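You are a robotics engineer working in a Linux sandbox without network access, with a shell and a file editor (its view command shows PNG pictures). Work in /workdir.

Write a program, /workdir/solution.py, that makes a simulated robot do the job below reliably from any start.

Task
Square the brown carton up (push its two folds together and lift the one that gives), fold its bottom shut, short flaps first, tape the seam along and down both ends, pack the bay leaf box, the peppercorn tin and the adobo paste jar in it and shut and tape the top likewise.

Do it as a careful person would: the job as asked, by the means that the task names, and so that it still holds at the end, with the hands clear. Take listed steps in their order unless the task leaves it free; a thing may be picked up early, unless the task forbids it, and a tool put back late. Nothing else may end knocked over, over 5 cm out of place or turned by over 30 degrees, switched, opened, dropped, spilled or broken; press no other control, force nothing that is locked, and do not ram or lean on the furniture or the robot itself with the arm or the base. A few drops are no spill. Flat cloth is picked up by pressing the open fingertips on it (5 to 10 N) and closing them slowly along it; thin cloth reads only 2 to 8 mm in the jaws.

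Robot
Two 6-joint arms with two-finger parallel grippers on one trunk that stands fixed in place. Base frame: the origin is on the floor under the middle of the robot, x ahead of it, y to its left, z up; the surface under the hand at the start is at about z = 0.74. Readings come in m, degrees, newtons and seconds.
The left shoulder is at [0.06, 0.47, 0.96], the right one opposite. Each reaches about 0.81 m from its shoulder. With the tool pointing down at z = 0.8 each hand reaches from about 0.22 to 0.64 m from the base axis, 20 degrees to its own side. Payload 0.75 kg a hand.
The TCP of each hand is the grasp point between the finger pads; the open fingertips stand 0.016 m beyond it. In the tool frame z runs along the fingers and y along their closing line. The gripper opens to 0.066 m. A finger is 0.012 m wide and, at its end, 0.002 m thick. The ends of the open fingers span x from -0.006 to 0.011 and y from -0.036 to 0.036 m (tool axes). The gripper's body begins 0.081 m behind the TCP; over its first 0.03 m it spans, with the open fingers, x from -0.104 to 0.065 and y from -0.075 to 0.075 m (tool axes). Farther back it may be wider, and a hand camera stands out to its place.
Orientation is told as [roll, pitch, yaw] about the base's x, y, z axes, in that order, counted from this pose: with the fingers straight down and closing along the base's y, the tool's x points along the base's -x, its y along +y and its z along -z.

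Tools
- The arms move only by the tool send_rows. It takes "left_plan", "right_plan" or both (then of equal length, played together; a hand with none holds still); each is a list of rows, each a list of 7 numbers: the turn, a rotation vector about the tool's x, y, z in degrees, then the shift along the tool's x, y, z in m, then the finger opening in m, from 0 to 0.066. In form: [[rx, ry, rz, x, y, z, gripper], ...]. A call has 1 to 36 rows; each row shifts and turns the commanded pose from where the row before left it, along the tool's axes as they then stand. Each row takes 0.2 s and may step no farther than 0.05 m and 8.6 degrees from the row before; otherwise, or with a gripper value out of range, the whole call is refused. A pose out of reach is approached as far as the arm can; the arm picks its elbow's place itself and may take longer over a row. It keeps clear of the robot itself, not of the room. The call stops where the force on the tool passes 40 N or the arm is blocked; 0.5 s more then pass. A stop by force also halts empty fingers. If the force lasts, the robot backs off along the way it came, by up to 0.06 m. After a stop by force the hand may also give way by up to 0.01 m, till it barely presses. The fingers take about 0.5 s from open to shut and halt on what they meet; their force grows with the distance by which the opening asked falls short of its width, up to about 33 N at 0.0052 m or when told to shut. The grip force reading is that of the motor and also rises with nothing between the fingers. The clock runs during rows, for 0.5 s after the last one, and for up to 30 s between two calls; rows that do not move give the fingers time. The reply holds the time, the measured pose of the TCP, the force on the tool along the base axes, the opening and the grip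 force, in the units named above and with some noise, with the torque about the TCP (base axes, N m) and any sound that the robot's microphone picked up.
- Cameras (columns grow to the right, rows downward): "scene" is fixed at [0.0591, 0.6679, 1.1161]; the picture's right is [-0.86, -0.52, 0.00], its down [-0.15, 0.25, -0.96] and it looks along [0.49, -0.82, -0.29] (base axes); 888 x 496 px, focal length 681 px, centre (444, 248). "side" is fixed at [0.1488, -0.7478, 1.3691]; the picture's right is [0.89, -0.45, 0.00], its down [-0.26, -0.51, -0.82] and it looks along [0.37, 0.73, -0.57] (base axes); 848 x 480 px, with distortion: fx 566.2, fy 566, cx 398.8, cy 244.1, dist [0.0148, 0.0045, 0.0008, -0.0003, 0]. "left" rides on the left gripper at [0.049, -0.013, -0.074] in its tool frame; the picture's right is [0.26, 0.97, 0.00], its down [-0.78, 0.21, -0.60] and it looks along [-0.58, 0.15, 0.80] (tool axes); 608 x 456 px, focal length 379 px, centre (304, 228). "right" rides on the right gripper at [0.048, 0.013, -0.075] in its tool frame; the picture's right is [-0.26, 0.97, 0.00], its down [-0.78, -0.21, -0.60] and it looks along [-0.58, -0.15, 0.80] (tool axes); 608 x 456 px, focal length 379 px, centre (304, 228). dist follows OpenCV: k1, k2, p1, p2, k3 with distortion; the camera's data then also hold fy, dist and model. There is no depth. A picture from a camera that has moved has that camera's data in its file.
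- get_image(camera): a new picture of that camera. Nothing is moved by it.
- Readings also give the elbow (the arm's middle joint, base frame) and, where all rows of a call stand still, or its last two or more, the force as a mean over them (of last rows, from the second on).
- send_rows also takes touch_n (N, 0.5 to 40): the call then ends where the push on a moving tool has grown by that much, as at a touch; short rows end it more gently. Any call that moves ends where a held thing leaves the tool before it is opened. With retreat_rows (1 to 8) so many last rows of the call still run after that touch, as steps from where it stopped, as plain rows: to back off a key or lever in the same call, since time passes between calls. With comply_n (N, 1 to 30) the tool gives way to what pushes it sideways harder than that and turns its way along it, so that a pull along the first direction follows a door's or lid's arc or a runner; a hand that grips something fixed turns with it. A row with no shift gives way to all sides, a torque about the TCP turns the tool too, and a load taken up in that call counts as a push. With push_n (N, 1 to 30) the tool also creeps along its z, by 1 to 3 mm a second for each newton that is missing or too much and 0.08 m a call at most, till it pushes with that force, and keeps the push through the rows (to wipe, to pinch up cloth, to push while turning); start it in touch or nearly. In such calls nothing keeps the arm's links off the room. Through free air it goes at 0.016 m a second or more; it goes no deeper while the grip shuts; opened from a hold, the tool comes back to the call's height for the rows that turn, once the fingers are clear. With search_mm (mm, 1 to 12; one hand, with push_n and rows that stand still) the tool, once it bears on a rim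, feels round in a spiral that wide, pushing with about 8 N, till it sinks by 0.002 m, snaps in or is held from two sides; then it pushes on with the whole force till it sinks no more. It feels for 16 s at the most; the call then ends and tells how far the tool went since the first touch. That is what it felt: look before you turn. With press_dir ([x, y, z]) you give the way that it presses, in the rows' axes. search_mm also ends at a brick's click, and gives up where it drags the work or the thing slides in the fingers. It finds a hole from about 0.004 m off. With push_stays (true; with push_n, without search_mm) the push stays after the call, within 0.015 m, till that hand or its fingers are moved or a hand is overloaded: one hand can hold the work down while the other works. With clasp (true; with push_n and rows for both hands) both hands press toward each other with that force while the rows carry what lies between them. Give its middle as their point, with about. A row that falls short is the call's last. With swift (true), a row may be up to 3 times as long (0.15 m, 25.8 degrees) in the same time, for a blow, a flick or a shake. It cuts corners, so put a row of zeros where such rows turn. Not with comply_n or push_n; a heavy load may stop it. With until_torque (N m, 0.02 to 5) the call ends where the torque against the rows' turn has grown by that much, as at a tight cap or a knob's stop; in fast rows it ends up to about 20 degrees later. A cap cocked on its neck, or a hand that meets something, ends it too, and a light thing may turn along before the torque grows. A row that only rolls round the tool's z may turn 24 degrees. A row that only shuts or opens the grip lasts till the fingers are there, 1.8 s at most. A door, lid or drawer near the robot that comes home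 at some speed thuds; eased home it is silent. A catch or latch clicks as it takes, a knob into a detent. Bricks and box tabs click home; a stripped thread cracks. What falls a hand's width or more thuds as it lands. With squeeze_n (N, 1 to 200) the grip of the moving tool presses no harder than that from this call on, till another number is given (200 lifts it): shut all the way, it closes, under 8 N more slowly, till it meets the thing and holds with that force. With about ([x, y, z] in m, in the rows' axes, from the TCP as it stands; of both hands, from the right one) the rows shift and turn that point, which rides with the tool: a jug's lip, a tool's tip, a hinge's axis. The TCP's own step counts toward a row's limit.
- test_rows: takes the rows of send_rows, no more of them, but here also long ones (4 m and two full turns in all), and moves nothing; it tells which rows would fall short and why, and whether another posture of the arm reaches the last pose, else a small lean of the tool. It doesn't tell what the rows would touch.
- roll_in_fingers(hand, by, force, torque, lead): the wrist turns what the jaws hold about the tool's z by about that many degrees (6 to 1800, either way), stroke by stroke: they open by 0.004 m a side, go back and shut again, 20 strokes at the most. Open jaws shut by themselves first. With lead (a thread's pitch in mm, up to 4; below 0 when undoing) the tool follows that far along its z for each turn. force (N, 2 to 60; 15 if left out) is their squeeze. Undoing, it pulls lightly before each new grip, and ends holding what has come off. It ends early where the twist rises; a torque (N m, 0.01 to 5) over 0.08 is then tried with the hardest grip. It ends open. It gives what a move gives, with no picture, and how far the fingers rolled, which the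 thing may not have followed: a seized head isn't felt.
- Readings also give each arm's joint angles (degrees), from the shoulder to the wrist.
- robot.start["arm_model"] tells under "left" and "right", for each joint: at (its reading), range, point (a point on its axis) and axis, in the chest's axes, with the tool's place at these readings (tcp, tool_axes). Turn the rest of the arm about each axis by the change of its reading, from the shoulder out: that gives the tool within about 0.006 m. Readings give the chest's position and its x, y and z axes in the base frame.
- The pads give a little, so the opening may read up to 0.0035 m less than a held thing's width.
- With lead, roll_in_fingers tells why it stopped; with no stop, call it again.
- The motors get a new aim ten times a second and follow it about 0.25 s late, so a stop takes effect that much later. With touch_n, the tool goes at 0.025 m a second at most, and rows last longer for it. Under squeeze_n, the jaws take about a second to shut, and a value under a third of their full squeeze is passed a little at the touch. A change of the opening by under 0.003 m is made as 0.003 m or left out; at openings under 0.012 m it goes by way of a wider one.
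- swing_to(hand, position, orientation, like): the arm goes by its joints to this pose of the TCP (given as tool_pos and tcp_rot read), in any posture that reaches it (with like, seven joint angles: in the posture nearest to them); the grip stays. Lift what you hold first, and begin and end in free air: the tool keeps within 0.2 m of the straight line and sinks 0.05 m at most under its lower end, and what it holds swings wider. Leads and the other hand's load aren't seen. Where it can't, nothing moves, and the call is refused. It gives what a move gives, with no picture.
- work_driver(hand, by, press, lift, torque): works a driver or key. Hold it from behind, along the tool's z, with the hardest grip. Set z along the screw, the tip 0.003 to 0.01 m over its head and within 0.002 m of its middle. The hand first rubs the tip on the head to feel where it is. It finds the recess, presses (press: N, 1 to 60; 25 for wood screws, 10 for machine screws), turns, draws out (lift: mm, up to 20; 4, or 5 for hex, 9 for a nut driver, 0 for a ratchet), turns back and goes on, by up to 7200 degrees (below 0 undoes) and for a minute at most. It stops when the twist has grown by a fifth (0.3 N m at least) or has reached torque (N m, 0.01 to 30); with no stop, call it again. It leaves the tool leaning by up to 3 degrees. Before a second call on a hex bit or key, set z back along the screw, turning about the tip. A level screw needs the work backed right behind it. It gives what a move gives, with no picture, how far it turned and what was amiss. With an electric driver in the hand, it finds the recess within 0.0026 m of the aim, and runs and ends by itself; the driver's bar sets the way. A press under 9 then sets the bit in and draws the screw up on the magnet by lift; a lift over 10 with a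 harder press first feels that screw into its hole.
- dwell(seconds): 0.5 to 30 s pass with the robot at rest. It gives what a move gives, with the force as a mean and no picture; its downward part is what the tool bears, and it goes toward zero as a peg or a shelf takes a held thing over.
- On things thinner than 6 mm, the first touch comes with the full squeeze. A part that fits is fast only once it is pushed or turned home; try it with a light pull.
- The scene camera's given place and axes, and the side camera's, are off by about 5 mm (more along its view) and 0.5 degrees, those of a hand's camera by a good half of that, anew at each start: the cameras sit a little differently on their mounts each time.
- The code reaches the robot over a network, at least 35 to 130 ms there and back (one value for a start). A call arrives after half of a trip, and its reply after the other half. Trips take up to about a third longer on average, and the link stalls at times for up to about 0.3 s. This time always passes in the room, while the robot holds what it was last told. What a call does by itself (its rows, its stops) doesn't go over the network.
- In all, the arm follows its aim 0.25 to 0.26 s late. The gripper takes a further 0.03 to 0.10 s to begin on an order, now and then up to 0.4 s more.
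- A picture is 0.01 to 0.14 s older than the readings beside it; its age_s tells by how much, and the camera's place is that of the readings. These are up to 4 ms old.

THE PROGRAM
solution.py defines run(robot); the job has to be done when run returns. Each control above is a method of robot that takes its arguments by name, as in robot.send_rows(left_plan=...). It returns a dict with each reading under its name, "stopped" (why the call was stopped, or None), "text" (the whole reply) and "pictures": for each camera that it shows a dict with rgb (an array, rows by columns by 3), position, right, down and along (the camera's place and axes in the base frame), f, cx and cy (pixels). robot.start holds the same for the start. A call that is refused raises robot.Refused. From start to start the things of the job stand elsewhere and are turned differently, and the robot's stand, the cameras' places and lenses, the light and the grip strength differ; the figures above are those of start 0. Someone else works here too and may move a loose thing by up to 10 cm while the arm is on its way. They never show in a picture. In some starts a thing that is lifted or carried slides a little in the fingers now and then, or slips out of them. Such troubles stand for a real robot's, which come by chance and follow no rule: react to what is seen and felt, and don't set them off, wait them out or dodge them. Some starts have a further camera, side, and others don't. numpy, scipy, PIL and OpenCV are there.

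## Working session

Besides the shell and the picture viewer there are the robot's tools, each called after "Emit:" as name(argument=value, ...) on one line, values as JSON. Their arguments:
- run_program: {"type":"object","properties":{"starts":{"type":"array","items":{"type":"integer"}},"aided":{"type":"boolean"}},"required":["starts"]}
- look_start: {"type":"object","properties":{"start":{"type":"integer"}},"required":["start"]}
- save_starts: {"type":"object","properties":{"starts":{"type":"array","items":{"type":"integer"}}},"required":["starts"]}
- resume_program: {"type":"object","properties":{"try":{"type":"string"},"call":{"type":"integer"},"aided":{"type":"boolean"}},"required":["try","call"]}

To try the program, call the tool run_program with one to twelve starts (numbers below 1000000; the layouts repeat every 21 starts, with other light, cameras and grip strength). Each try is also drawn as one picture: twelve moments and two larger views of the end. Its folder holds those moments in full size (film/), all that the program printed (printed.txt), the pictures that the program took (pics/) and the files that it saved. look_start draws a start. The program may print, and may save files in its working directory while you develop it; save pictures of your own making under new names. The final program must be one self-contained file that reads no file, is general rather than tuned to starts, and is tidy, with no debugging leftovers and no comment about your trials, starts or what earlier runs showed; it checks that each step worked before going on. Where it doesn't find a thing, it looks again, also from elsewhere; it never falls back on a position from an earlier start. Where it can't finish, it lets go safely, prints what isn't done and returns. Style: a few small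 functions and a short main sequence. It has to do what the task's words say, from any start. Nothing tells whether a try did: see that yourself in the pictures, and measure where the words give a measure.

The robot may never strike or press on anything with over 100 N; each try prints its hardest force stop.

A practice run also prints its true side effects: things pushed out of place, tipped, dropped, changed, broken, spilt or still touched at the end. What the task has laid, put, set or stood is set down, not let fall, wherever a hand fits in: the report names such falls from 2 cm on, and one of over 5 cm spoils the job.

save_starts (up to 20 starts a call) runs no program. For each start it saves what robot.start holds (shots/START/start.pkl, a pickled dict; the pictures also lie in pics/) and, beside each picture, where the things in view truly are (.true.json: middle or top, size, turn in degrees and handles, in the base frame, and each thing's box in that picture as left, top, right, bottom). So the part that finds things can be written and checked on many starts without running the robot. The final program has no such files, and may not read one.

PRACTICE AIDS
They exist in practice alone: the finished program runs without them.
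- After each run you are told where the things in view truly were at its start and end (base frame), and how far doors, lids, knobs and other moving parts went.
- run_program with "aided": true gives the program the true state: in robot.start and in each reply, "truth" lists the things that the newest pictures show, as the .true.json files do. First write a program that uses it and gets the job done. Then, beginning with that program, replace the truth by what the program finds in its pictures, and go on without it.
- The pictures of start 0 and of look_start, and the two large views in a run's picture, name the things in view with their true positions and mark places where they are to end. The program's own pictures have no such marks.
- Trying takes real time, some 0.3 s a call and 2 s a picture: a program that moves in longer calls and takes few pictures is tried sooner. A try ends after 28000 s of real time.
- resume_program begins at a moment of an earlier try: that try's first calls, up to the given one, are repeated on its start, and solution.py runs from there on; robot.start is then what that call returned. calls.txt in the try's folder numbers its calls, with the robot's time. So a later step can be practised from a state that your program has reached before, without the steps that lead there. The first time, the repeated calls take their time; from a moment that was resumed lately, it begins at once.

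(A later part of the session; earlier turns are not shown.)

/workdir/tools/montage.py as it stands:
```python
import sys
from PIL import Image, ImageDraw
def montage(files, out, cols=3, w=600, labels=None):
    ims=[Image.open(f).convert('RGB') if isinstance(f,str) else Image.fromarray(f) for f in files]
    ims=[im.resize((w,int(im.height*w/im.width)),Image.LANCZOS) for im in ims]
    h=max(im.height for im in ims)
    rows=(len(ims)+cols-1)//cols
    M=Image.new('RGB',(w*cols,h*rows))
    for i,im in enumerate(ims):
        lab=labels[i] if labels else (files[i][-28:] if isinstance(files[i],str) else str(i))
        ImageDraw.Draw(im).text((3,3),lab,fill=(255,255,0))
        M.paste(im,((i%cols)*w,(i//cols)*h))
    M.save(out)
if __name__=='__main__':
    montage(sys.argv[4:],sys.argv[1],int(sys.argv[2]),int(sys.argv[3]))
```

View /workdir/view/a.png

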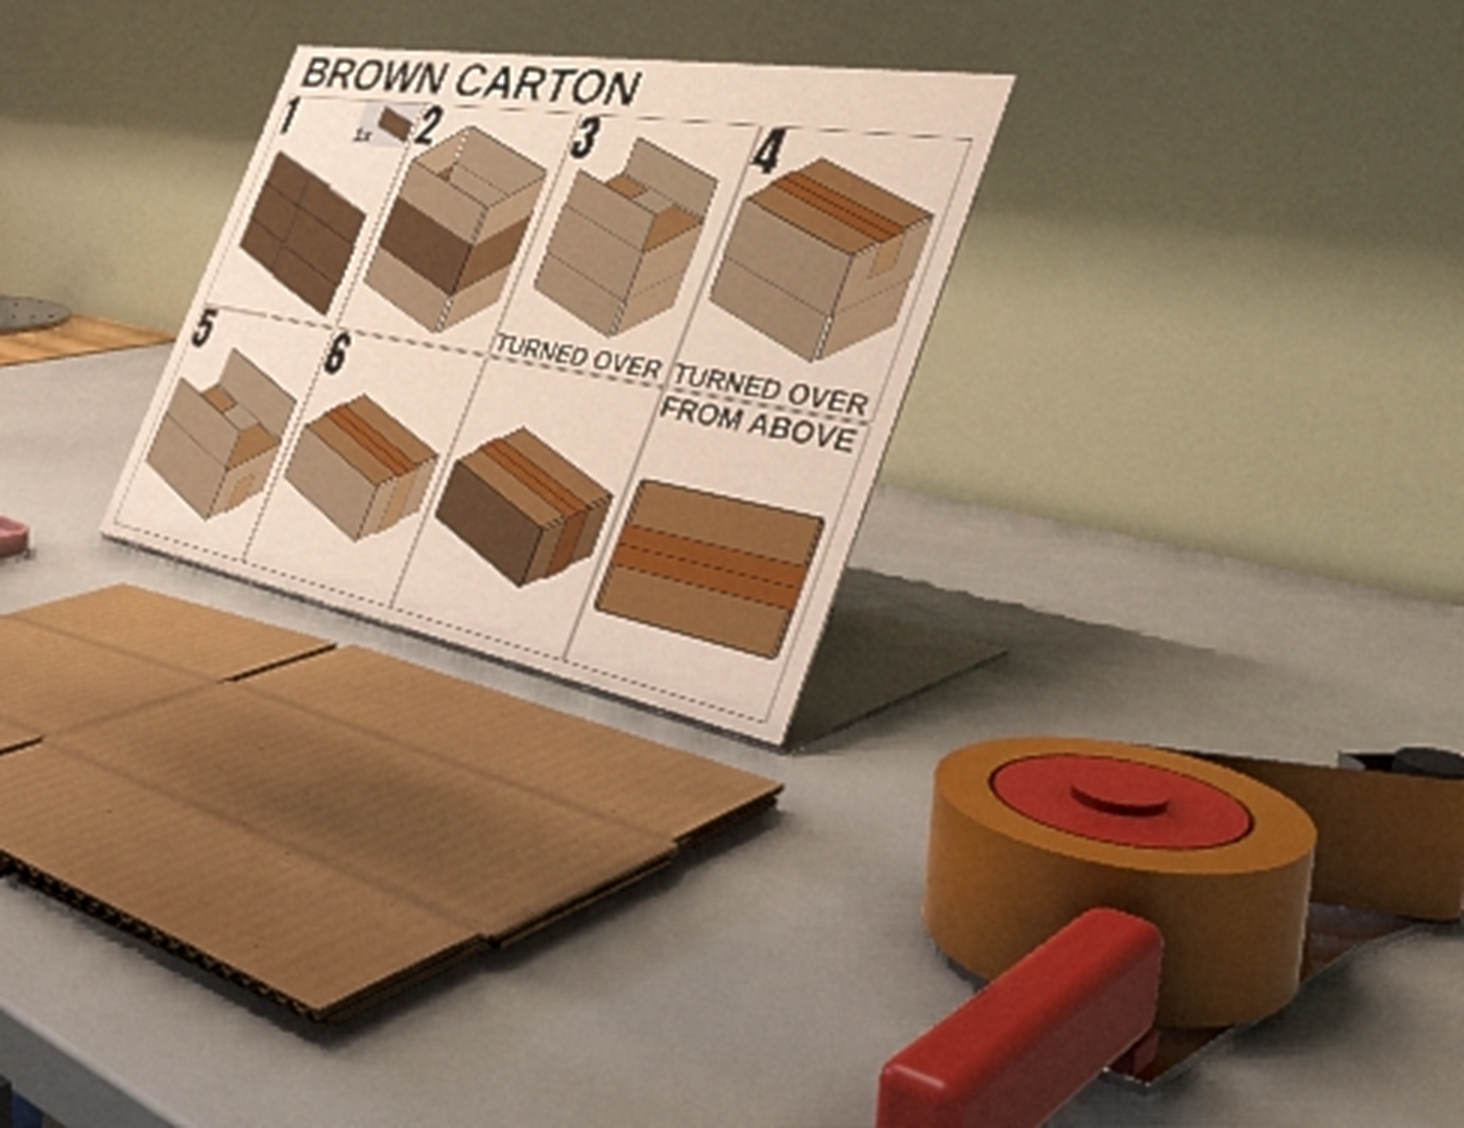

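View /workdir/view/b.png

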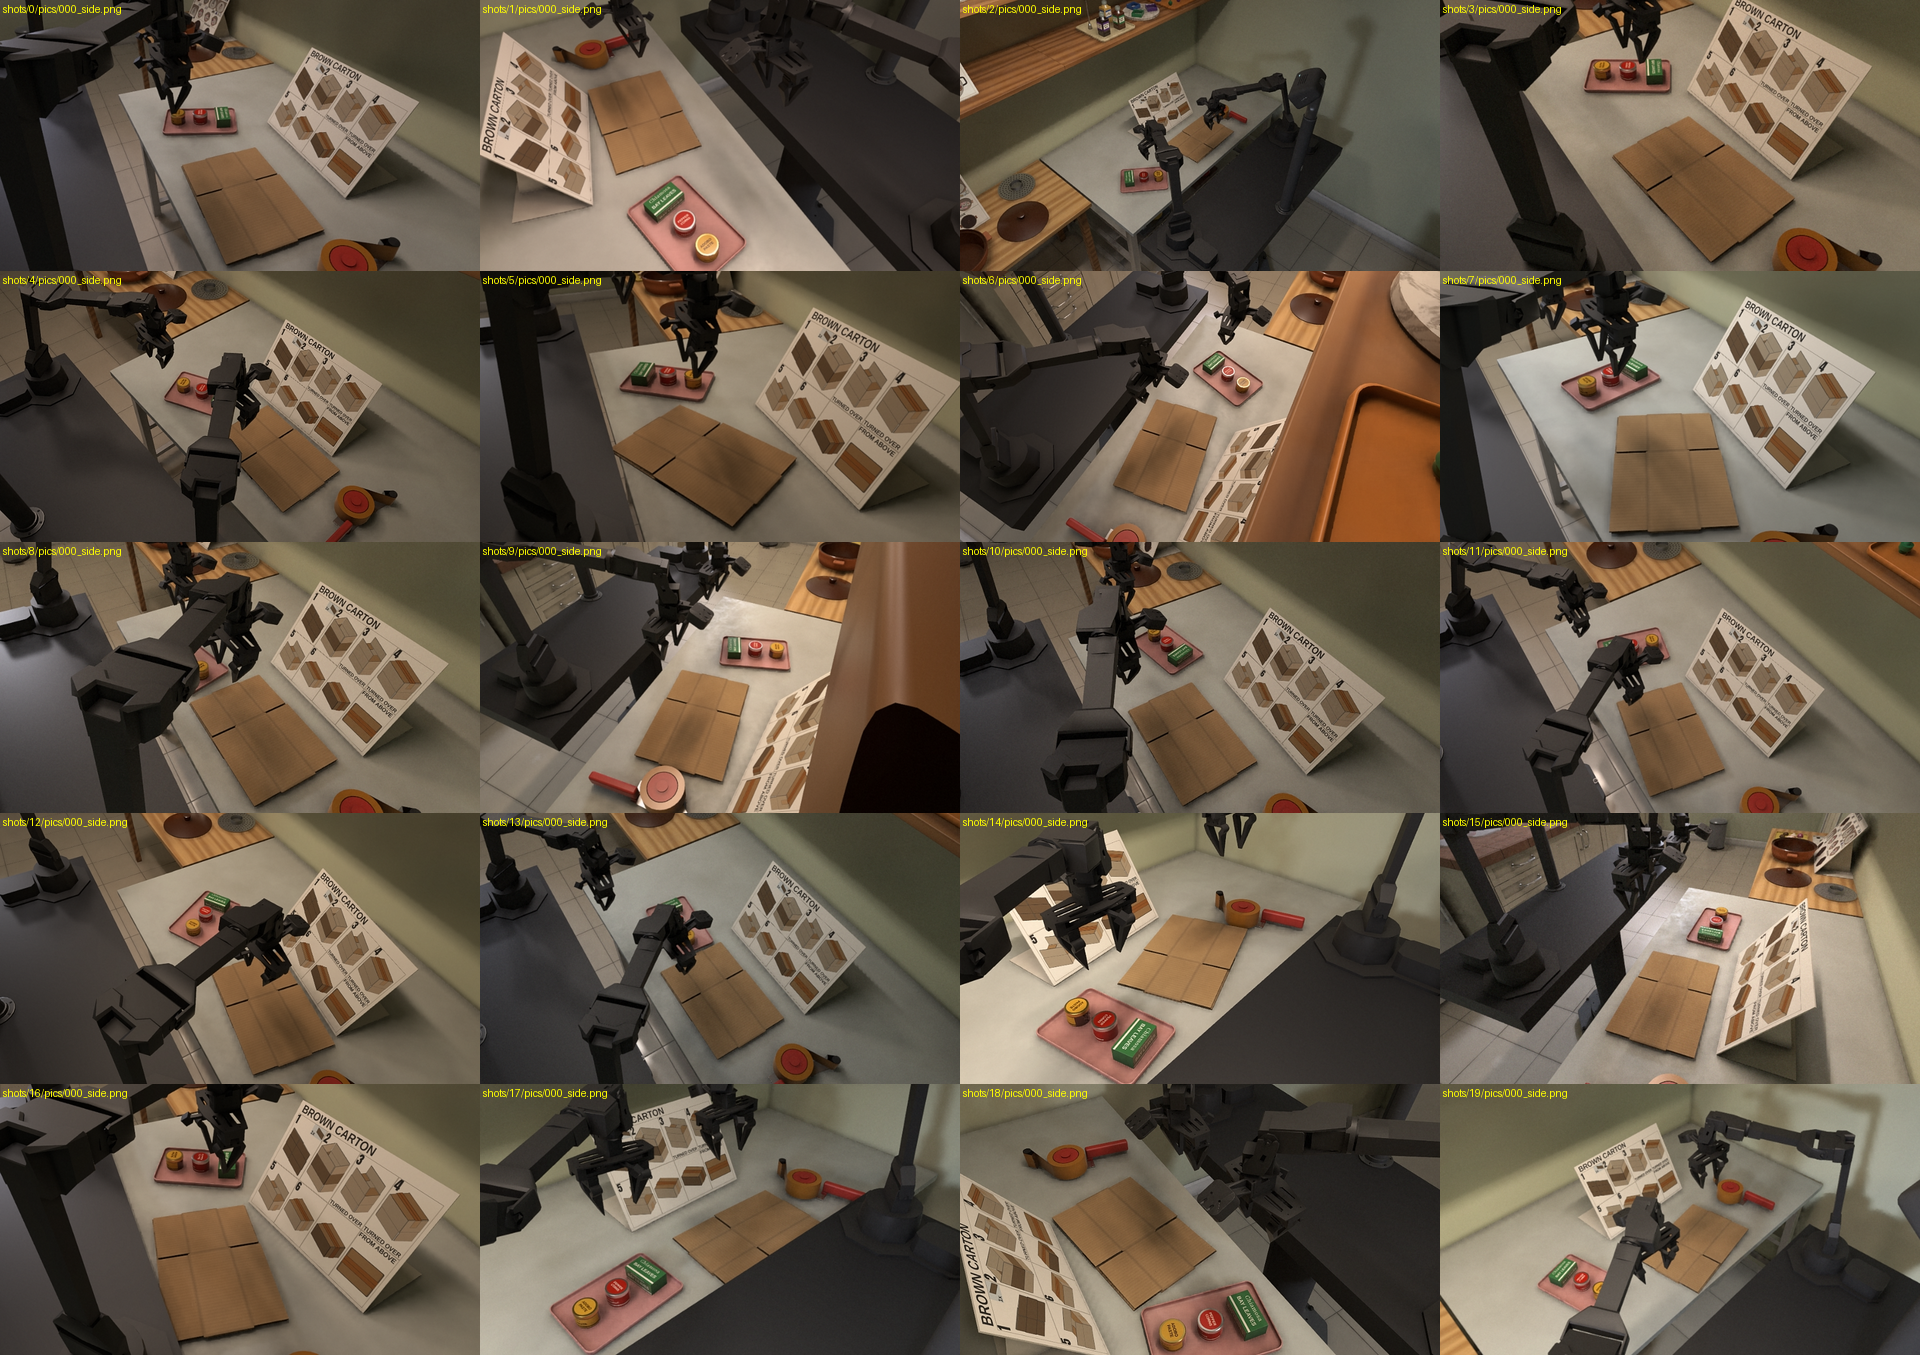

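```bash
mkdir -p /workdir/dev; cd /workdir; cat > dev/lib0.py <<'E'
import time, pickle, math
import numpy as np
import cv2
from scipy.spatial.transform import Rotation as Rot
np.set_printoptions(precision=4, suppress=True, linewidth=160)
R0 = np.diag([-1., 1., -1.])
def rpy(r, p, y): return Rot.from_euler('xyz', [r, p, y], degrees=True).as_matrix() @ R0
def to_rpy(R): return Rot.from_matrix(R @ R0).as_euler('xyz', degrees=True)
def pose(rep, h): return np.array(rep[h + '_tool_pos']), rpy(*rep[h + '_tcp_rot'])
def rows_between(p0, R0_, p1, R1, g, step=0.03, turn=7, n=None):
    rv = Rot.from_matrix(R0_.T @ R1).as_rotvec()
    if n is None: n = int(max(1, np.ceil(np.linalg.norm(p1 - p0) / step), np.ceil(np.degrees(np.linalg.norm(rv)) / turn)))
    out = []
    for i in range(n):
        R = R0_ @ Rot.from_rotvec(rv * i / n).as_matrix()
        out.append([float(x) for x in (*np.degrees(rv / n), *(R.T @ (p1 - p0) / n), g)])
    return out
E
cat > dev/e1.py <<'E'
def run(robot):
    import os
    print(os.getcwd(), [a for a in dir(robot) if not a.startswith('_')])
    rep = robot.start
    for t in rep['truth']: print(t)
    def show(r, h='right'):
        print('t', r['t'], pose(r, h)[0], r[h + '_tcp_rot'], r[h + '_wrist_force'], r[h + '_joint angles'], r['stopped'], list(r['pictures']))
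    show(rep)
    for k in range(3):
        t0 = time.time(); rep = robot.send_rows(right_plan=[[0,0,0,0,0,0,0.066]]); show(rep); print(time.time() - t0)
    print(rep['text'])
    rep = robot.send_rows(right_plan=[[0,0,8,0.04,0,0,0.066]]); show(rep)
    rep = robot.send_rows(right_plan=[[0,0,-8,-0.04,0,0,0.066]]); show(rep)
    p, R = pose(rep, 'right')
    print(robot.test_rows(right_plan=[[0,0,0,-0.5,0,0,0.066]]))
    views = [([0.44, -0.49, 0.95], (0, 0, 0)), ([0.50, -0.49, 0.87], (0, 0, 0)), ([0.54, -0.49, 0.85], (0, 0, 0)), ([0.53, -0.48, 0.84], (0, 0, -90)), ([0.53, -0.52, 0.84], (0, 0, 90)),
             ([0.53, -0.50, 0.85], (0, 0, 170)), ([0.42, -0.52, 0.88], (0, 0, 90)), ([0.34, -0.52, 0.88], (0, 0, 0))]
    for q, o in views:
        q = np.array(q); Q = rpy(*o)
        rows = rows_between(p, R, q, Q, 0.066)
        t0 = time.time(); rep = robot.send_rows(right_plan=rows); print('->', q, o, len(rows), time.time() - t0); show(rep)
        p, R = q, Q
        t0 = time.time(); im = robot.get_image(camera='right'); print(time.time() - t0, list(im))
    print(im['text'])
E
cat dev/lib0.py dev/e1.py > solution.py
```

```text
(no output)
```

Emit:
run_program(starts=[6], aided=true)

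```text
start 6: the program ran to its end; ended at 28 s after 22 calls; force stops 0; side effects: none; picture: runs/003_start6/film.png
truly, at the start (base frame, m): brown carton middle [0.397, -0.098, 0.742], turned -81.0 degrees; bay leaf box middle [0.381, 0.252, 0.762], turned 76.0 degrees; brown carton inside top [0.353, -0.105, 0.818], turned -81.0 degrees; peppercorn tin middle [0.457, 0.227, 0.764], turned 72.0 degrees; adobo paste jar middle [0.533, 0.201, 0.764], turned 72.0 degrees; pink tray middle [0.457, 0.227, 0.747], turned 72.0 degrees; brown carton left bottom flap middle [0.308, -0.077, 0.748], turned to 0.0 degrees (shut 90.0, open 0.0); brown carton front bottom flap middle [0.31, -0.112, 0.742], turned to 0.0 degrees (shut 90.0, open 0.0); brown carton left wall middle [0.392, -0.063, 0.748], turned to 2.0 degrees (shut 90.0, open 0.0); brown carton back bottom flap middle [0.334, -0.26, 0.751], turned to 0.0 degrees (shut 90.0, open 0.0); brown carton back wall middle [0.422, -0.245, 0.751], turned to 178.0 degrees (shut 90.0, open 0.0); brown carton left top flap middle [0.476, -0.049, 0.748], turned to 0.0 degrees (shut 90.0, open 0.0); brown carton front top flap middle [0.485, -0.083, 0.742], turned to 0.0 degrees (shut 90.0, open 0.0); brown carton back top flap middle [0.509, -0.231, 0.751], turned to 0.0 degrees (shut 90.0, open 0.0); leaflet middle [0.68, -0.208, 0.873], turned -92.0 degrees; red tape gun middle [0.425, -0.502, 0.769], turned 1.0 degrees
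truly, at the end (base frame, m): brown carton middle [0.397, -0.098, 0.742], turned -81.0 degrees; bay leaf box middle [0.381, 0.252, 0.762], turned 76.0 degrees; brown carton inside top [0.353, -0.105, 0.818], turned -81.0 degrees; peppercorn tin middle [0.457, 0.227, 0.764], turned 72.0 degrees; adobo paste jar middle [0.533, 0.201, 0.764], turned 72.0 degrees; red tape gun middle [0.425, -0.502, 0.769], turned 1.0 degrees; pink tray middle [0.457, 0.227, 0.747], turned 72.0 degrees; brown carton back bottom flap middle [0.334, -0.26, 0.751], turned to 0.0 degrees (shut 90.0, open 0.0); brown carton back wall middle [0.422, -0.245, 0.751], turned to 178.0 degrees (shut 90.0, open 0.0); brown carton back top flap middle [0.509, -0.231, 0.751], turned to 0.0 degrees (shut 90.0, open 0.0); brown carton left top flap middle [0.476, -0.049, 0.748], turned to 0.0 degrees (shut 90.0, open 0.0); brown carton left wall middle [0.392, -0.063, 0.748], turned to 2.0 degrees (shut 90.0, open 0.0); brown carton front top flap middle [0.485, -0.083, 0.742], turned to 0.0 degrees (shut 90.0, open 0.0); brown carton left bottom flap middle [0.308, -0.077, 0.748], turned to 0.0 degrees (shut 90.0, open 0.0); brown carton front bottom flap middle [0.31, -0.112, 0.742], turned to 0.0 degrees (shut 90.0, open 0.0)
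truly, parts that move: brown carton left bottom flap turns from 90 (shut) to 0 (open) degrees: 0 at the start, 0 to 0 on the way, 0 at the end; brown carton front bottom flap turns from 90 (shut) to 0 (open) degrees: 0 at the start, 0 to 0 on the way, 0 at the end; brown carton left wall turns from 90 (shut) to 0 (open) degrees: 2 at the start, 2 to 2 on the way, 2 at the end; brown carton back bottom flap turns from 90 (shut) to 0 (open) degrees: 0 at the start, 0 to 0 on the way, 0 at the end; brown carton back wall turns from 90 (shut) to 0 (open) degrees: 178 at the start, 178 to 178 on the way, 178 at the end; brown carton left top flap turns from 90 (shut) to 0 (open) degrees: 0 at the start, 0 to 0 on the way, 0 at the end; brown carton front top flap turns from 90 (shut) to 0 (open) degrees: 0 at the start, 0 to 0 on the way, 0 at the end; brown carton back top flap turns from 90 (shut) to 0 (open) degrees: 0 at the start, 0 to 0 on the way, 0 at the end
, {'name': 'brown carton back top flap', 'centre': [0.509, -0.231, 0.751], 'handles': [[0.539, -0.226, 0.751]], 'moves': 'turns', 'axis': [-0.16, 0.99, 0.0], 'pivot': [0.472, -0.237, 0.751], 'now': 0.0, 'shut_open': [90.0, 0.0]}, {'name': 'leaflet', 'centre': [0.68, -0.208, 0.873], 'size': [0.42, 0.193, 0.265], 'yaw': -92.0, 'tilt': 0, 'foot_top_z': [0.74, 1.005]}, {'name': 'red tape gun', 'centre': [0.425, -0.502, 0.769], 'size': [0.307, 0.125, 0.058], 'yaw': 1.0, 'tilt': 0, 'foot_top_z': [0.74, 0.798], 'handles': [[0.332, -0.52, 0.769]]}], 'pictures': {}}
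-> [ 0.44 -0.49  0.95] (0, 0, 0) 13 5.400022506713867
t 7.1 [ 0.4416 -0.4852  0.9486] [0.4, 0.7, 0.6] [-7.7, 0.6, 0.3] [-2.4, 8.2, 0.0, 101.3, 0.4, 71.3, -3.2] None []
1.1979162693023682 ['stopped', 'text', 'taken', 'truth', 'pictures']
-> [ 0.5  -0.49  0.87] (0, 0, 0) 4 2.8018839359283447
t 8.5 [ 0.5001 -0.4841  0.8691] [0.4, 0.8, 0.9] [-8.0, 0.3, 1.6] [-2.0, 24.3, 0.0, 93.5, 0.4, 63.1, -3.1] None []
0.735051155090332 ['stopped', 'text', 'taken', 'truth', 'pictures']
-> [ 0.54 -0.49  0.85] (0, 0, 0) 2 2.015392780303955
t 9.6 [ 0.5406 -0.4844  0.8484] [0.4, 0.4, 0.8] [-10.7, -0.4, 0.0] [-1.9, 32.8, 0.0, 83.2, 0.4, 64.4, -2.9] None []
0.6915874481201172 ['stopped', 'text', 'taken', 'truth', 'pictures']
-> [ 0.53 -0.48  0.84] (0, 0, -90) 13 5.838662147521973
t 12.8 [ 0.5331 -0.4726  0.8332] [-0.9, 0.7, -89.1] [2.6, 0.2, -0.6] [-0.6, 33.2, 0.0, 85.8, 0.8, 61.9, 88.1] None []
1.0943326950073242 ['stopped', 'text', 'taken', 'truth', 'pictures']
-> [ 0.53 -0.52  0.84] (0, 0, 90) 26 10.595588684082031
t 18.6 [ 0.5323 -0.5108  0.8347] [0.9, -0.8, 90.4] [-4.8, 1.4, -0.3] [-5.2, 33.2, 0.0, 85.5, 0.7, 62.3, -96.1] None []
1.11269211769104 ['stopped', 'text', 'taken', 'truth', 'pictures']
-> [ 0.53 -0.5   0.85] (0, 0, 170) 12 5.676290988922119
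t 21.7 [ 0.5306 -0.4928  0.8355] [-0.4, -1.8, 170.2] [10.2, -1.3, -4.2] [-3.0, 33.1, 0.0, 85.5, 0.7, 63.1, -173.5] None []
0.7211191654205322 ['stopped', 'text', 'taken', 'truth', 'pictures']
-> [ 0.42 -0.52  0.88] (0, 0, 90) 12 6.642251014709473
t 24.7 [ 0.4252 -0.5126  0.8727] [1.1, -0.7, 91.2] [10.0, -0.9, -2.0] [-7.0, 12.5, 0.0, 111.5, 0.6, 57.2, -98.6] None []
1.0825436115264893 ['stopped', 'text', 'taken', 'truth', 'pictures']
-> [ 0.34 -0.52  0.88] (0, 0, 0) 13 5.748583078384399
t 27.9 [ 0.3449 -0.5131  0.8755] [0.9, 1.0, 0.8] [9.3, -0.9, -1.8] [-9.1, -0.6, 0.0, 128.8, 0.9, 53.0, -10.5] None []
0.7393398284912109 ['stopped', 'text', 'taken', 'truth', 'pictures']
taken
```

```bash
cd /workdir; ls runs/003_start6 runs/003_start6/*; head -c 9000 runs/003_start6/printed.txt | cut -c1-1500; cat runs/003_start6/calls.txt; python3 tools/montage.py view/a.png 3 608 $(ls runs/003_start6/pics/*right.png)
```

```text
runs/003_start6/calls.txt
runs/003_start6/film.png
runs/003_start6/printed.txt
runs/003_start6/solution.py

runs/003_start6:
calls.txt
film
film.png
pics
printed.txt
solution.py

runs/003_start6/film:
00_0s.png
01_0s.png
02_7s.png
03_7s.png
04_13s.png
05_13s.png
06_19s.png
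07_19s.png
08_25s.png
09_25s.png
10_28s.png
11_28s.png

runs/003_start6/pics:
000_left.json
000_left.png
000_right.json
000_right.png
000_scene.json
000_scene.png
000_side.json
000_side.png
009_right.json
009_right.png
011_right.json
011_right.png
013_right.json
013_right.png
016_right.json
016_right.png
019_right.json
019_right.png
021_right.json
021_right.png
024_right.json
024_right.png
026_right.json
026_right.png
/workdir/runs/003_start6 ['Refused', 'start']
{'name': 'brown carton', 'centre': [0.397, -0.098, 0.742], 'size': [0.22, 0.101, 0.004], 'yaw': -81.0, 'tilt': 0, 'foot_top_z': [0.74, 0.743]}
{'name': 'bay leaf box', 'centre': [0.381, 0.252, 0.762], 'size': [0.09, 0.05, 0.036], 'yaw': 76.0, 'tilt': 0, 'foot_top_z': [0.744, 0.78]}
{'name': 'brown carton inside', 'top': [0.353, -0.105, 0.818], 'size': [0.208, 0.138], 'yaw': -81.0}
{'name': 'peppercorn tin', 'centre': [0.457, 0.227, 0.764], 'size': [0.053, 0.053, 0.041], 'yaw': 72.0, 'tilt': 0, 'foot_top_z': [0.744, 0.785]}
{'name': 'adobo paste jar', 'centre': [0.533, 0.201, 0.764], 'size': [0.053, 0.053, 0.041], 'yaw': 72.0, 'tilt': 0, 'foot_top_z': [0.744, 0.785]}
{'name': 'pink tray', 'centre': [0.457, 0.227, 0.747], 'size': [0.17, 0.26, 0.014], 'yaw': 72.0, 'tilt': 0, 'foot_top_z': [0.74, 0.754]}
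{'name': 'brown carton left bottom flap', 'centre': [0.308, -0.077, 0.748], 'handles': [[0.282, -0.105, 0.749]], 'moves': 'turns', 'axis': [0.16, -0.99, 0.03], 'pivot': [0.346, -0.07, 0.748], 'now': 0.0, 'shut_open': [90.0, 0.0]}
{'name': 'brown carton front bottom flap', 'centre': [0.31, -0.112, 0.742], 'handles': [[0.275, -0.082, 0.742]], 'moves': 'turns', 'axis': [-0.16, 0.99, 0.0], 'pivot': [0.347, -0.106, 0.742], 'now': 0.0, 'shut_open': [90.0, 0.0]}
{'name': 'brown carton left wall', 'centre': [0.392, -0.063, 0.748], 'moves': 'turns', 'axis': [-0.99, -0.16, 0.0], 'pivot': [0.404, -0.137, 0.749], 'now': 2.0, 'shut_open': [90.0, 0.0]}
{'name': 'brown carton back bottom flap', 'centre': [0.334, -0.26, 0.751], 'handles': [[0.31, -0.3, 0.751]], 'moves': 'turns', 'axis': [0.16, -0.99, 0.0], 'pivot': [0.372, -0.254, 0.751], 'now': 0.0, 'shut_open': [90.0, 0.0]}
{'name': 'brown carton back wall', 'centre': [0.422, -0.245, 0.751], 'moves': 'turns', 'axis': [-0.99, -0.16, 0.0], 'pivot': [0.44, -0.354, 0.749], 'now': 178.0, 'shut_open': [90.0, 0.0]}
{'name': 'brown carton left top flap', 'centre': [0.476, -0.049, 0.748], 'handles': [[0.505, -0.044, 0.748]], 'moves': 'turns', 'axis': [-0.16, 0.99, -0.03], 'pivot': [0.438, -0.055, 0.748], 'now': 0.0, 'shut_open': [90.0, 0.0]}
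{'name': 'brown carton front top flap', 'centre': [0.485, -0.083, 0.742], 'handles': [[0.514, -0.078, 0.742]], 'moves': 'turns', 'axis': [0.16, -0.99, 0.0], 'pivot': [0.447, -0.089, 0.742], 'now': 0.0, 'shut_open': [90.0, 0.0]}
{'name': 'brown carton back top flap', 'centre': [0.509, -0.231, 0.751], 'handles': [[0.539, -0.226, 0.751]], 'moves': 'turns', 'axis': [-0.16, 0.99, 0.0], 'pivot': [0.472, -0.237, 0.751], 'now': 0.0, 'shut_open': [90.0, 0.0]}
{'name': 'leaflet', 'centre': [0.68, -0.208, 0.873], 'size': [0.42, 0.193, 0.265], 'yaw': -92.0, 'tilt': 0, 'foot_top_z': [0.74, 1.005]}
{'name': 'red tape gun', 'centre': [0.425, -0.502, 0.769], 'size': [0.307, 0.125, 0.058], 'yaw': 1.0, 'tilt': 0, 'foot_top_z': [0.74, 0.798], 'handles': [[0.332, -0.52, 0.769]]}
t 0.0 [ 0.3303 -0.1228  0.9871] [-0.7, 0.4, 0.3] [-0.7, -0.6, 0.2] [52.1, 17.2, 0.0, 80.8, 0.0, 82.8, 51.8] None ['scene', 'right', 'left', 'side']
t 0.8 [ 0.3303 -0.123   0.9871] [-0.7, 0.5, 0.3] [-4.6, -6.0, -2.7] [52.1, 17.2, 0.0, 80.8, 0.0, 82.8, 51.8] None []
1.4320874214172363
t 1.6 [ 0.3303 -0.1229  0.9872] [-0.7, 0.5, 0.3] [-2.8, -5.7, -2.5] [52.1, 17.2, 0.0, 80.8, 0.0, 82.8, 51.8] None []
1.4199731349945068
t 2.3 [ 0.3303 -0.1229  0.9872] [-0.7, 0.5, 0.3] [-2.9, -5.0, -2.1] [52.1, 17.2, 0.0, 80.8, 0.0, 82.8, 51.8] None []
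1.4493558406829834
t: 2.3
left_tool_pos: [0.4343, 0.2233, 0.9688]
left_tcp_rot: [0.5, 0.8, -0.2]
left_wrist_force: [-3.5, 2.4, -1.5]
left_mean force: [-3.94, 2.39, -1.4]
left_moment: [-0.03, -0.22, 0.0]
left_opening: 0.0659
left_gripper_force: 0.1
left_joint angles: [33.4, 19.6, 0.0, 80.8, 0.0, 80.6, 33.2]
left_elbow: [0.1912, 0.3839, 1.2229]
right_tool_pos: [0.3303, -0.1229, 0.9872]
right_tcp_rot: [-0.7, 0.5, 0.3]
right_wrist_force: [-2.9, -5.0, -2.1]
right_mean force: [-3.9, -5.08, -2.58]
right_moment: [0.21, -0.12, -0.04]
right_opening: 0.0659
right_gripper_force: 0.1
right_joint angles: [52.1, 17.2, 0.0, 80.8, 0.0, 82.8, 51.8]
right_elbow: [0.1499, -0.3549, 1.229]
right joints allow a turn about the tool's z of: [120.0, -220.0]
chest position: [-0.0001, 0.0, 0.9601]
chest axes: [[1.0, 0.0, 0.0], [0.0, 1.0, 0.0], [0.0, 0.0, 1.0]]
t 3.1 [ 0.2901 -0.121   0.9826] [-1.4, 0.6, -7.3] [6.7, 10.0, 0.8] [56.6, 13.6, 0.0, 87.0, -0.1, 80.9, 63.9] None []
t 3.9 [ 0.3294 -0.1311  0.9886] [-0.4, 0.2, -0.4] [-6.5, -7.6, -2.7] [51.5, 15.5, 0.0, 83.0, 0.0, 81.9, 51.9] None []
{'stopped': None, 'text': 'right hand would fall short: row 1 (row 1: the arm is stretched; short by 0.329 m and 0.0 degrees; no clear posture reaches the last pose from here)', 'right hand would fall short': 'row 1 (row 1: the arm is stretched; short by 0.329 m and 0.0 degrees; no clear posture reaches the last pose from here)', 'truth': [{'name': 'brown carton', 'centre': [0.397, -0.098, 0.742], 'size': [0.22, 0.101, 0.004], 'yaw': -81.0, 'tilt': 0, 'foot_top_z': [0.74, 0.743]}, {'name': 'bay leaf box', 'centre': [0.381, 0.252, 0.762], 'size': [0.09, 0.05, 0.036], 'yaw': 76.0, 'tilt': 0, 'foot_top_z': [0.744, 0.78]}, {'name': 'brown carton inside', 'top': [0.353, -0.105, 0.818], 'size': [0.208, 0.138], 'yaw':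 -81.0}, {'name': 'peppercorn tin', 'centre': [0.457, 0.227, 0.764], 'size': [0.053, 0.053, 0.041], 'yaw': 72.0, 'tilt': 0, 'foot_top_z': [0.744, 0.785]}, {'name': 'adobo paste jar', 'centre': [0.533, 0.201, 0.764], 'size': [0.053, 0.053, 0.041], 'yaw': 72.0, 'tilt': 0, 'foot_top_z': [0.744, 0.785]}, {'name': 'pink tray', 'centre': [0.457, 0.227, 0.747], 'size': [0.17, 0.26, 0.014], 'yaw': 72.0, 'tilt': 0, 'foot_top_z': [0.74, 0.754]}, {'name': 'brown carton left bottom flap', 'centre': [0.308, -0.077, 0.748], 'handles': [[0.282, -0.105, 0.749]], 'moves': 'turns', 'axis': [0.16, -0.99, 0.03], 'pivot': [0.346, -0.07, 0.748], 'now': 0.0, 'shut_open': [90.0, 0.0]}, {'name': 'brown carton front bottom flap', 'centre': [0.31, -0.112, 0.742], 'handles': [[0.275, -0.082, 0.742
-> [ 0.44 -0.49  0.95] (0, 0, 0) 13 5.400022506713867
t 7.1 [ 0.4416 -0.4852  0.9486] [0.4, 0.7, 0.6] [-7.7, 0.6, 0.3] [-2.4, 8.2, 0.0, 101.3, 0.4, 71.3, -3.2] None []
1.1979162693023682 ['stopped', 'text', 'taken', 'truth', 'pictures']
-> [ 0.5  -0.49  0.87] (0, 0, 0) 4 2.8018839359283447
t 8.5 [ 0.5001 -0.4841  0.8691] [0.4, 0.8, 0.9] [-8.0, 0.3, 1.6] [-2.0, 24.3, 0.0, 93.5, 0.4, 63.1, -3.1] None []
0.735051155090332 ['stopped', 'text', 'taken', 'truth', 'pictures']
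-> [ 0.54 -0.49  0.85] (0, 0, 0) 2 2.015392780303955
t 9.6 [ 0.5406 -0.4844  0.8484] [0.4, 0.4, 0.8] [-10.7, -0.4, 0.0] [-1.9, 32.8, 0.0, 83.2, 0.4, 64.4, -2.9] None []
0.6915874481201172 ['stopped', 'text', 'taken', 'truth', 'pictures']
-> [ 0.53 -0.48  0.84] (0, 0, -90) 13 5.838662147521973
t 12.8 [ 0.5331 -0.4726  0.8332] [-0.9, 0.7, -89.1] [2.6, 0.2, -0.6] [-0.6, 33.2, 0.0, 85.8, 0.8, 61.9, 88.1] None []
1.0943326950073242 ['stopped', 'text', 'taken', 'truth', 'pictures']
-> [ 0.53 -0.52  0.84] (0, 0, 90) 26 10.595588684082031
t 18.6 [ 0.5323 -0.5108  0.8347] [0.9, -0.8, 90.4] [-4.8, 1.4, -0.3] [-5.2, 33.2, 0.0, 85.5, 0.7, 62.3, -96.1] None []
1.11269211769104 ['stopped', 'text', 'taken', 'truth', 'pictures']
-> [ 0.53 -0.5   0.85]
1 0.8 s send_rows
2 1.6 s send_rows
3 2.3 s send_rows
4 3.1 s send_rows
5 3.9 s send_rows
6 3.9 s test_rows
7 7.1 s send_rows
8 7.1 s get_image
9 8.5 s send_rows
10 8.6 s get_image
11 9.6 s send_rows
12 9.6 s get_image
13 12.8 s send_rows
14 12.8 s get_image
15 18.6 s send_rows
16 18.7 s get_image
17 21.7 s send_rows
18 21.7 s get_image
19 24.7 s send_rows
20 24.8 s get_image
21 27.9 s send_rows
22 28.0 s get_image
```

View /workdir/view/a.png

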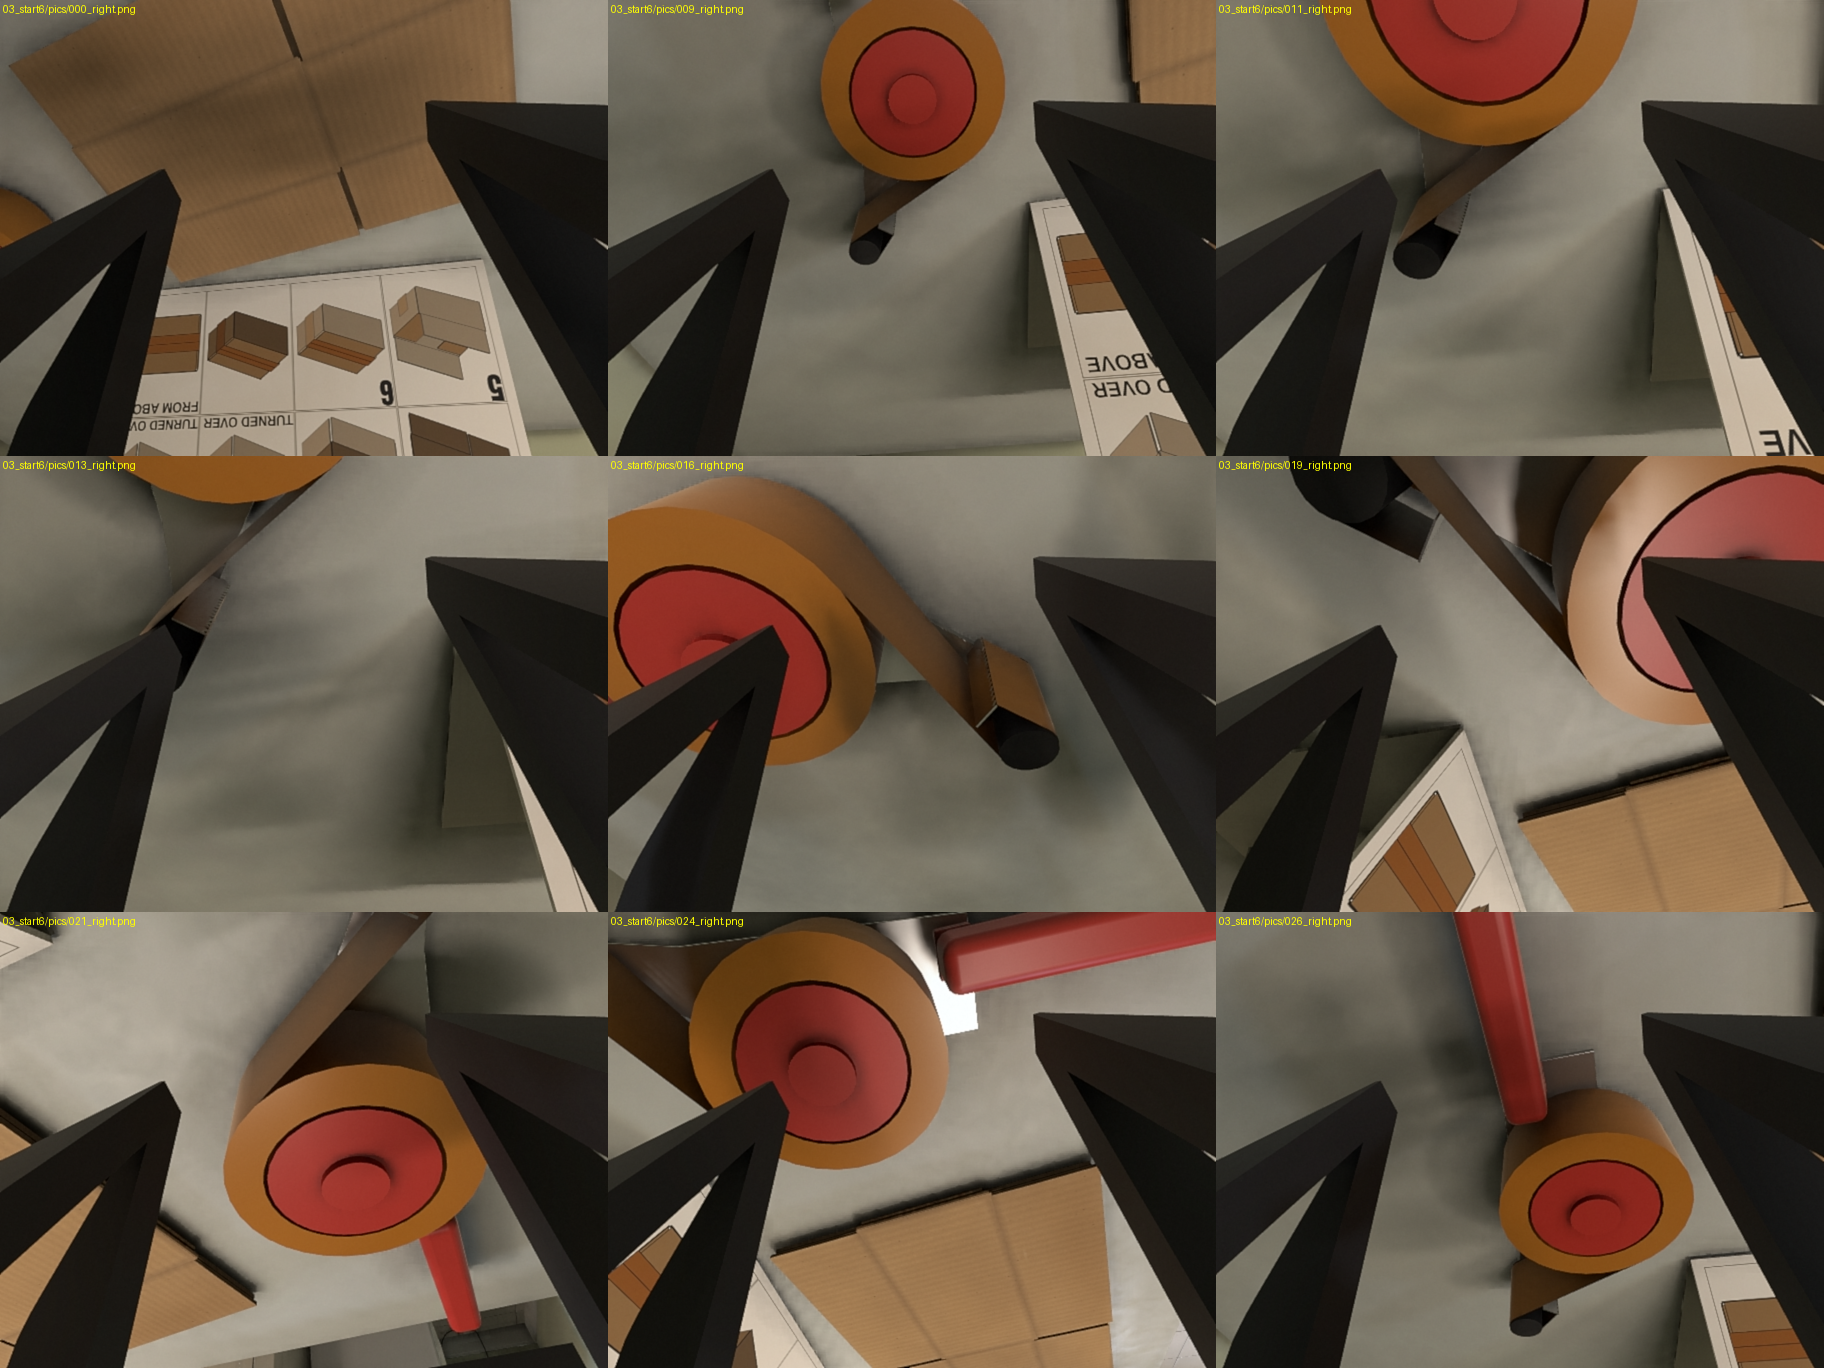

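View /workdir/runs/003_start6/film.png

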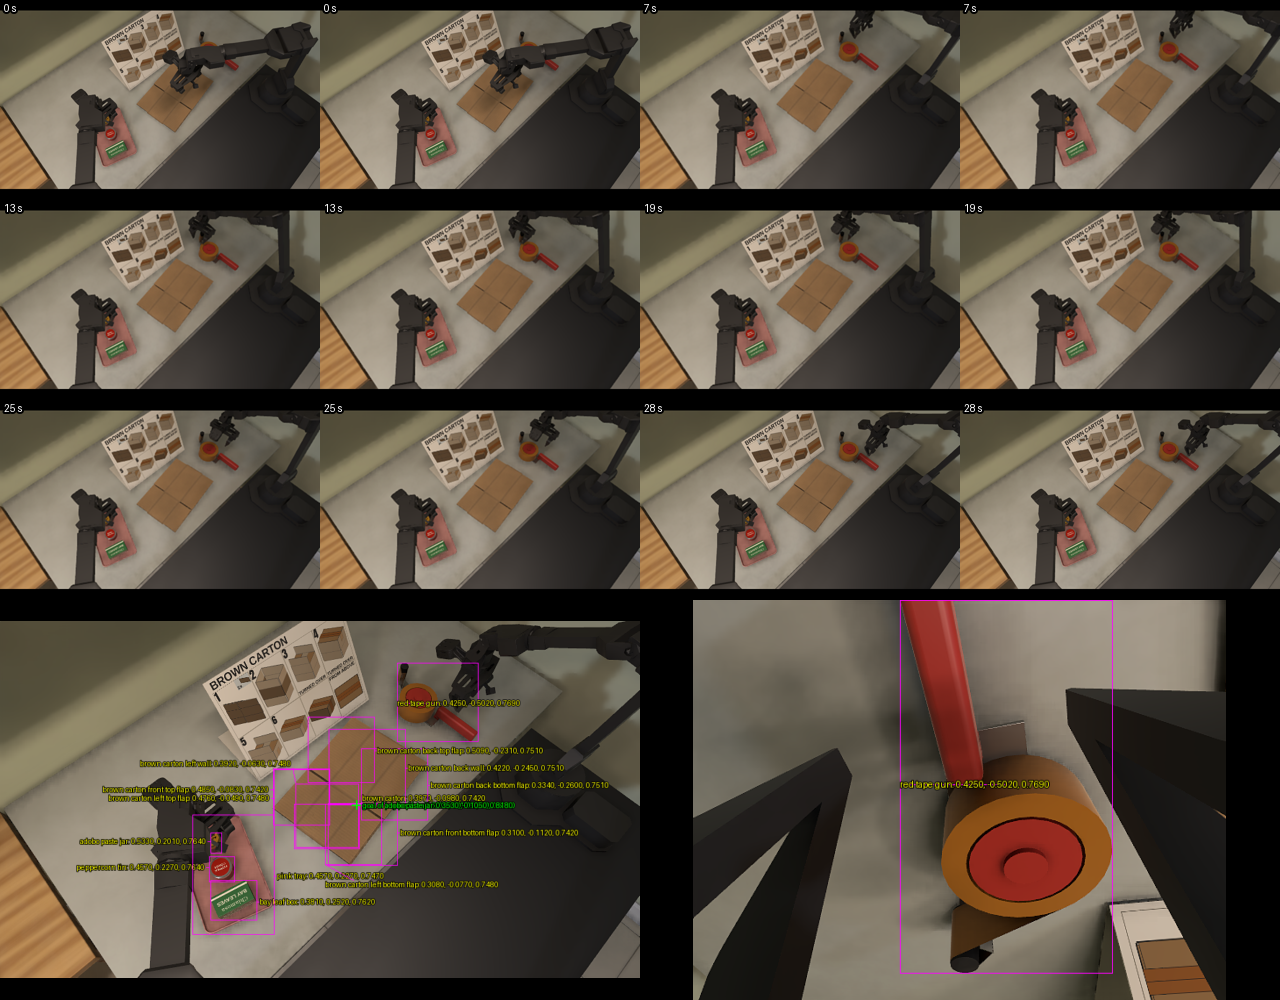

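```bash
cd /workdir; python3 - <<'E'
from PIL import Image
d='runs/003_start6/pics/'
a=Image.open(d+'016_right.png').crop((270,130,480,340)).resize((840,840),Image.LANCZOS)
b=Image.open(d+'011_right.png').crop((140,90,350,300)).resize((840,840),Image.LANCZOS)
M=Image.new('RGB',(1680,840)); M.paste(a,(0,0)); M.paste(b,(840,0))
M=M.point(lambda v:int(255*(v/255)**0.6)); M.save('view/a.png')
E
python3 - <<'E'
import json,glob
for s in range(20):
    for f in glob.glob(f'/workdir/shots/{s}/pics/000_scene.true.json'):
        for t in json.load(open(f))['things']:
            if 'gun' in t['name'] or 'leaflet' in t['name']: print(s,t)
E
```

```text
6 {'name': 'leaflet', 'centre': [0.68, -0.208, 0.873], 'size': [0.42, 0.193, 0.265], 'yaw': -92.0, 'tilt': 0, 'foot_top_z': [0.74, 1.005], 'box': [281, 0, 512, 223]}
6 {'name': 'red tape gun', 'centre': [0.425, -0.502, 0.769], 'size': [0.307, 0.125, 0.058], 'yaw': 1.0, 'tilt': 0, 'foot_top_z': [0.74, 0.798], 'handles': [[0.332, -0.52, 0.769]], 'box': [552, 58, 663, 167]}
14 {'name': 'red tape gun', 'centre': [0.408, -0.549, 0.769], 'size': [0.307, 0.125, 0.058], 'yaw': 16.0, 'tilt': 0, 'foot_top_z': [0.74, 0.798], 'handles': [[0.323, -0.591, 0.769]], 'box': [744, 307, 793, 467]}
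17 {'name': 'leaflet', 'centre': [0.652, -0.249, 0.873], 'size': [0.42, 0.193, 0.265], 'yaw': -88.0, 'tilt': 0, 'foot_top_z': [0.74, 1.005], 'box': [156, 175, 317, 394]}
17 {'name': 'red tape gun', 'centre': [0.346, -0.594, 0.769], 'size': [0.307, 0.125, 0.058], 'yaw': 15.0, 'tilt': 0, 'foot_top_z': [0.74, 0.798], 'handles': [[0.26, -0.635, 0.769]], 'box': [265, 241, 385, 278]}
18 {'name': 'leaflet', 'centre': [0.726, -0.105, 0.873], 'size': [0.42, 0.193, 0.265], 'yaw': -91.0, 'tilt': 0, 'foot_top_z': [0.74, 1.005], 'box': [149, 72, 436, 328]}
19 {'name': 'leaflet', 'centre': [0.799, -0.301, 0.873], 'size': [0.42, 0.193, 0.265], 'yaw': -87.0, 'tilt': 0, 'foot_top_z': [0.74, 1.005], 'box': [264, 133, 504, 322]}
19 {'name': 'red tape gun', 'centre': [0.502, -0.632, 0.769], 'size': [0.307, 0.125, 0.058], 'yaw': 7.0, 'tilt': 0, 'foot_top_z': [0.74, 0.798], 'handles': [[0.411, -0.66, 0.769]], 'box': [572, 237, 719, 291]}
```

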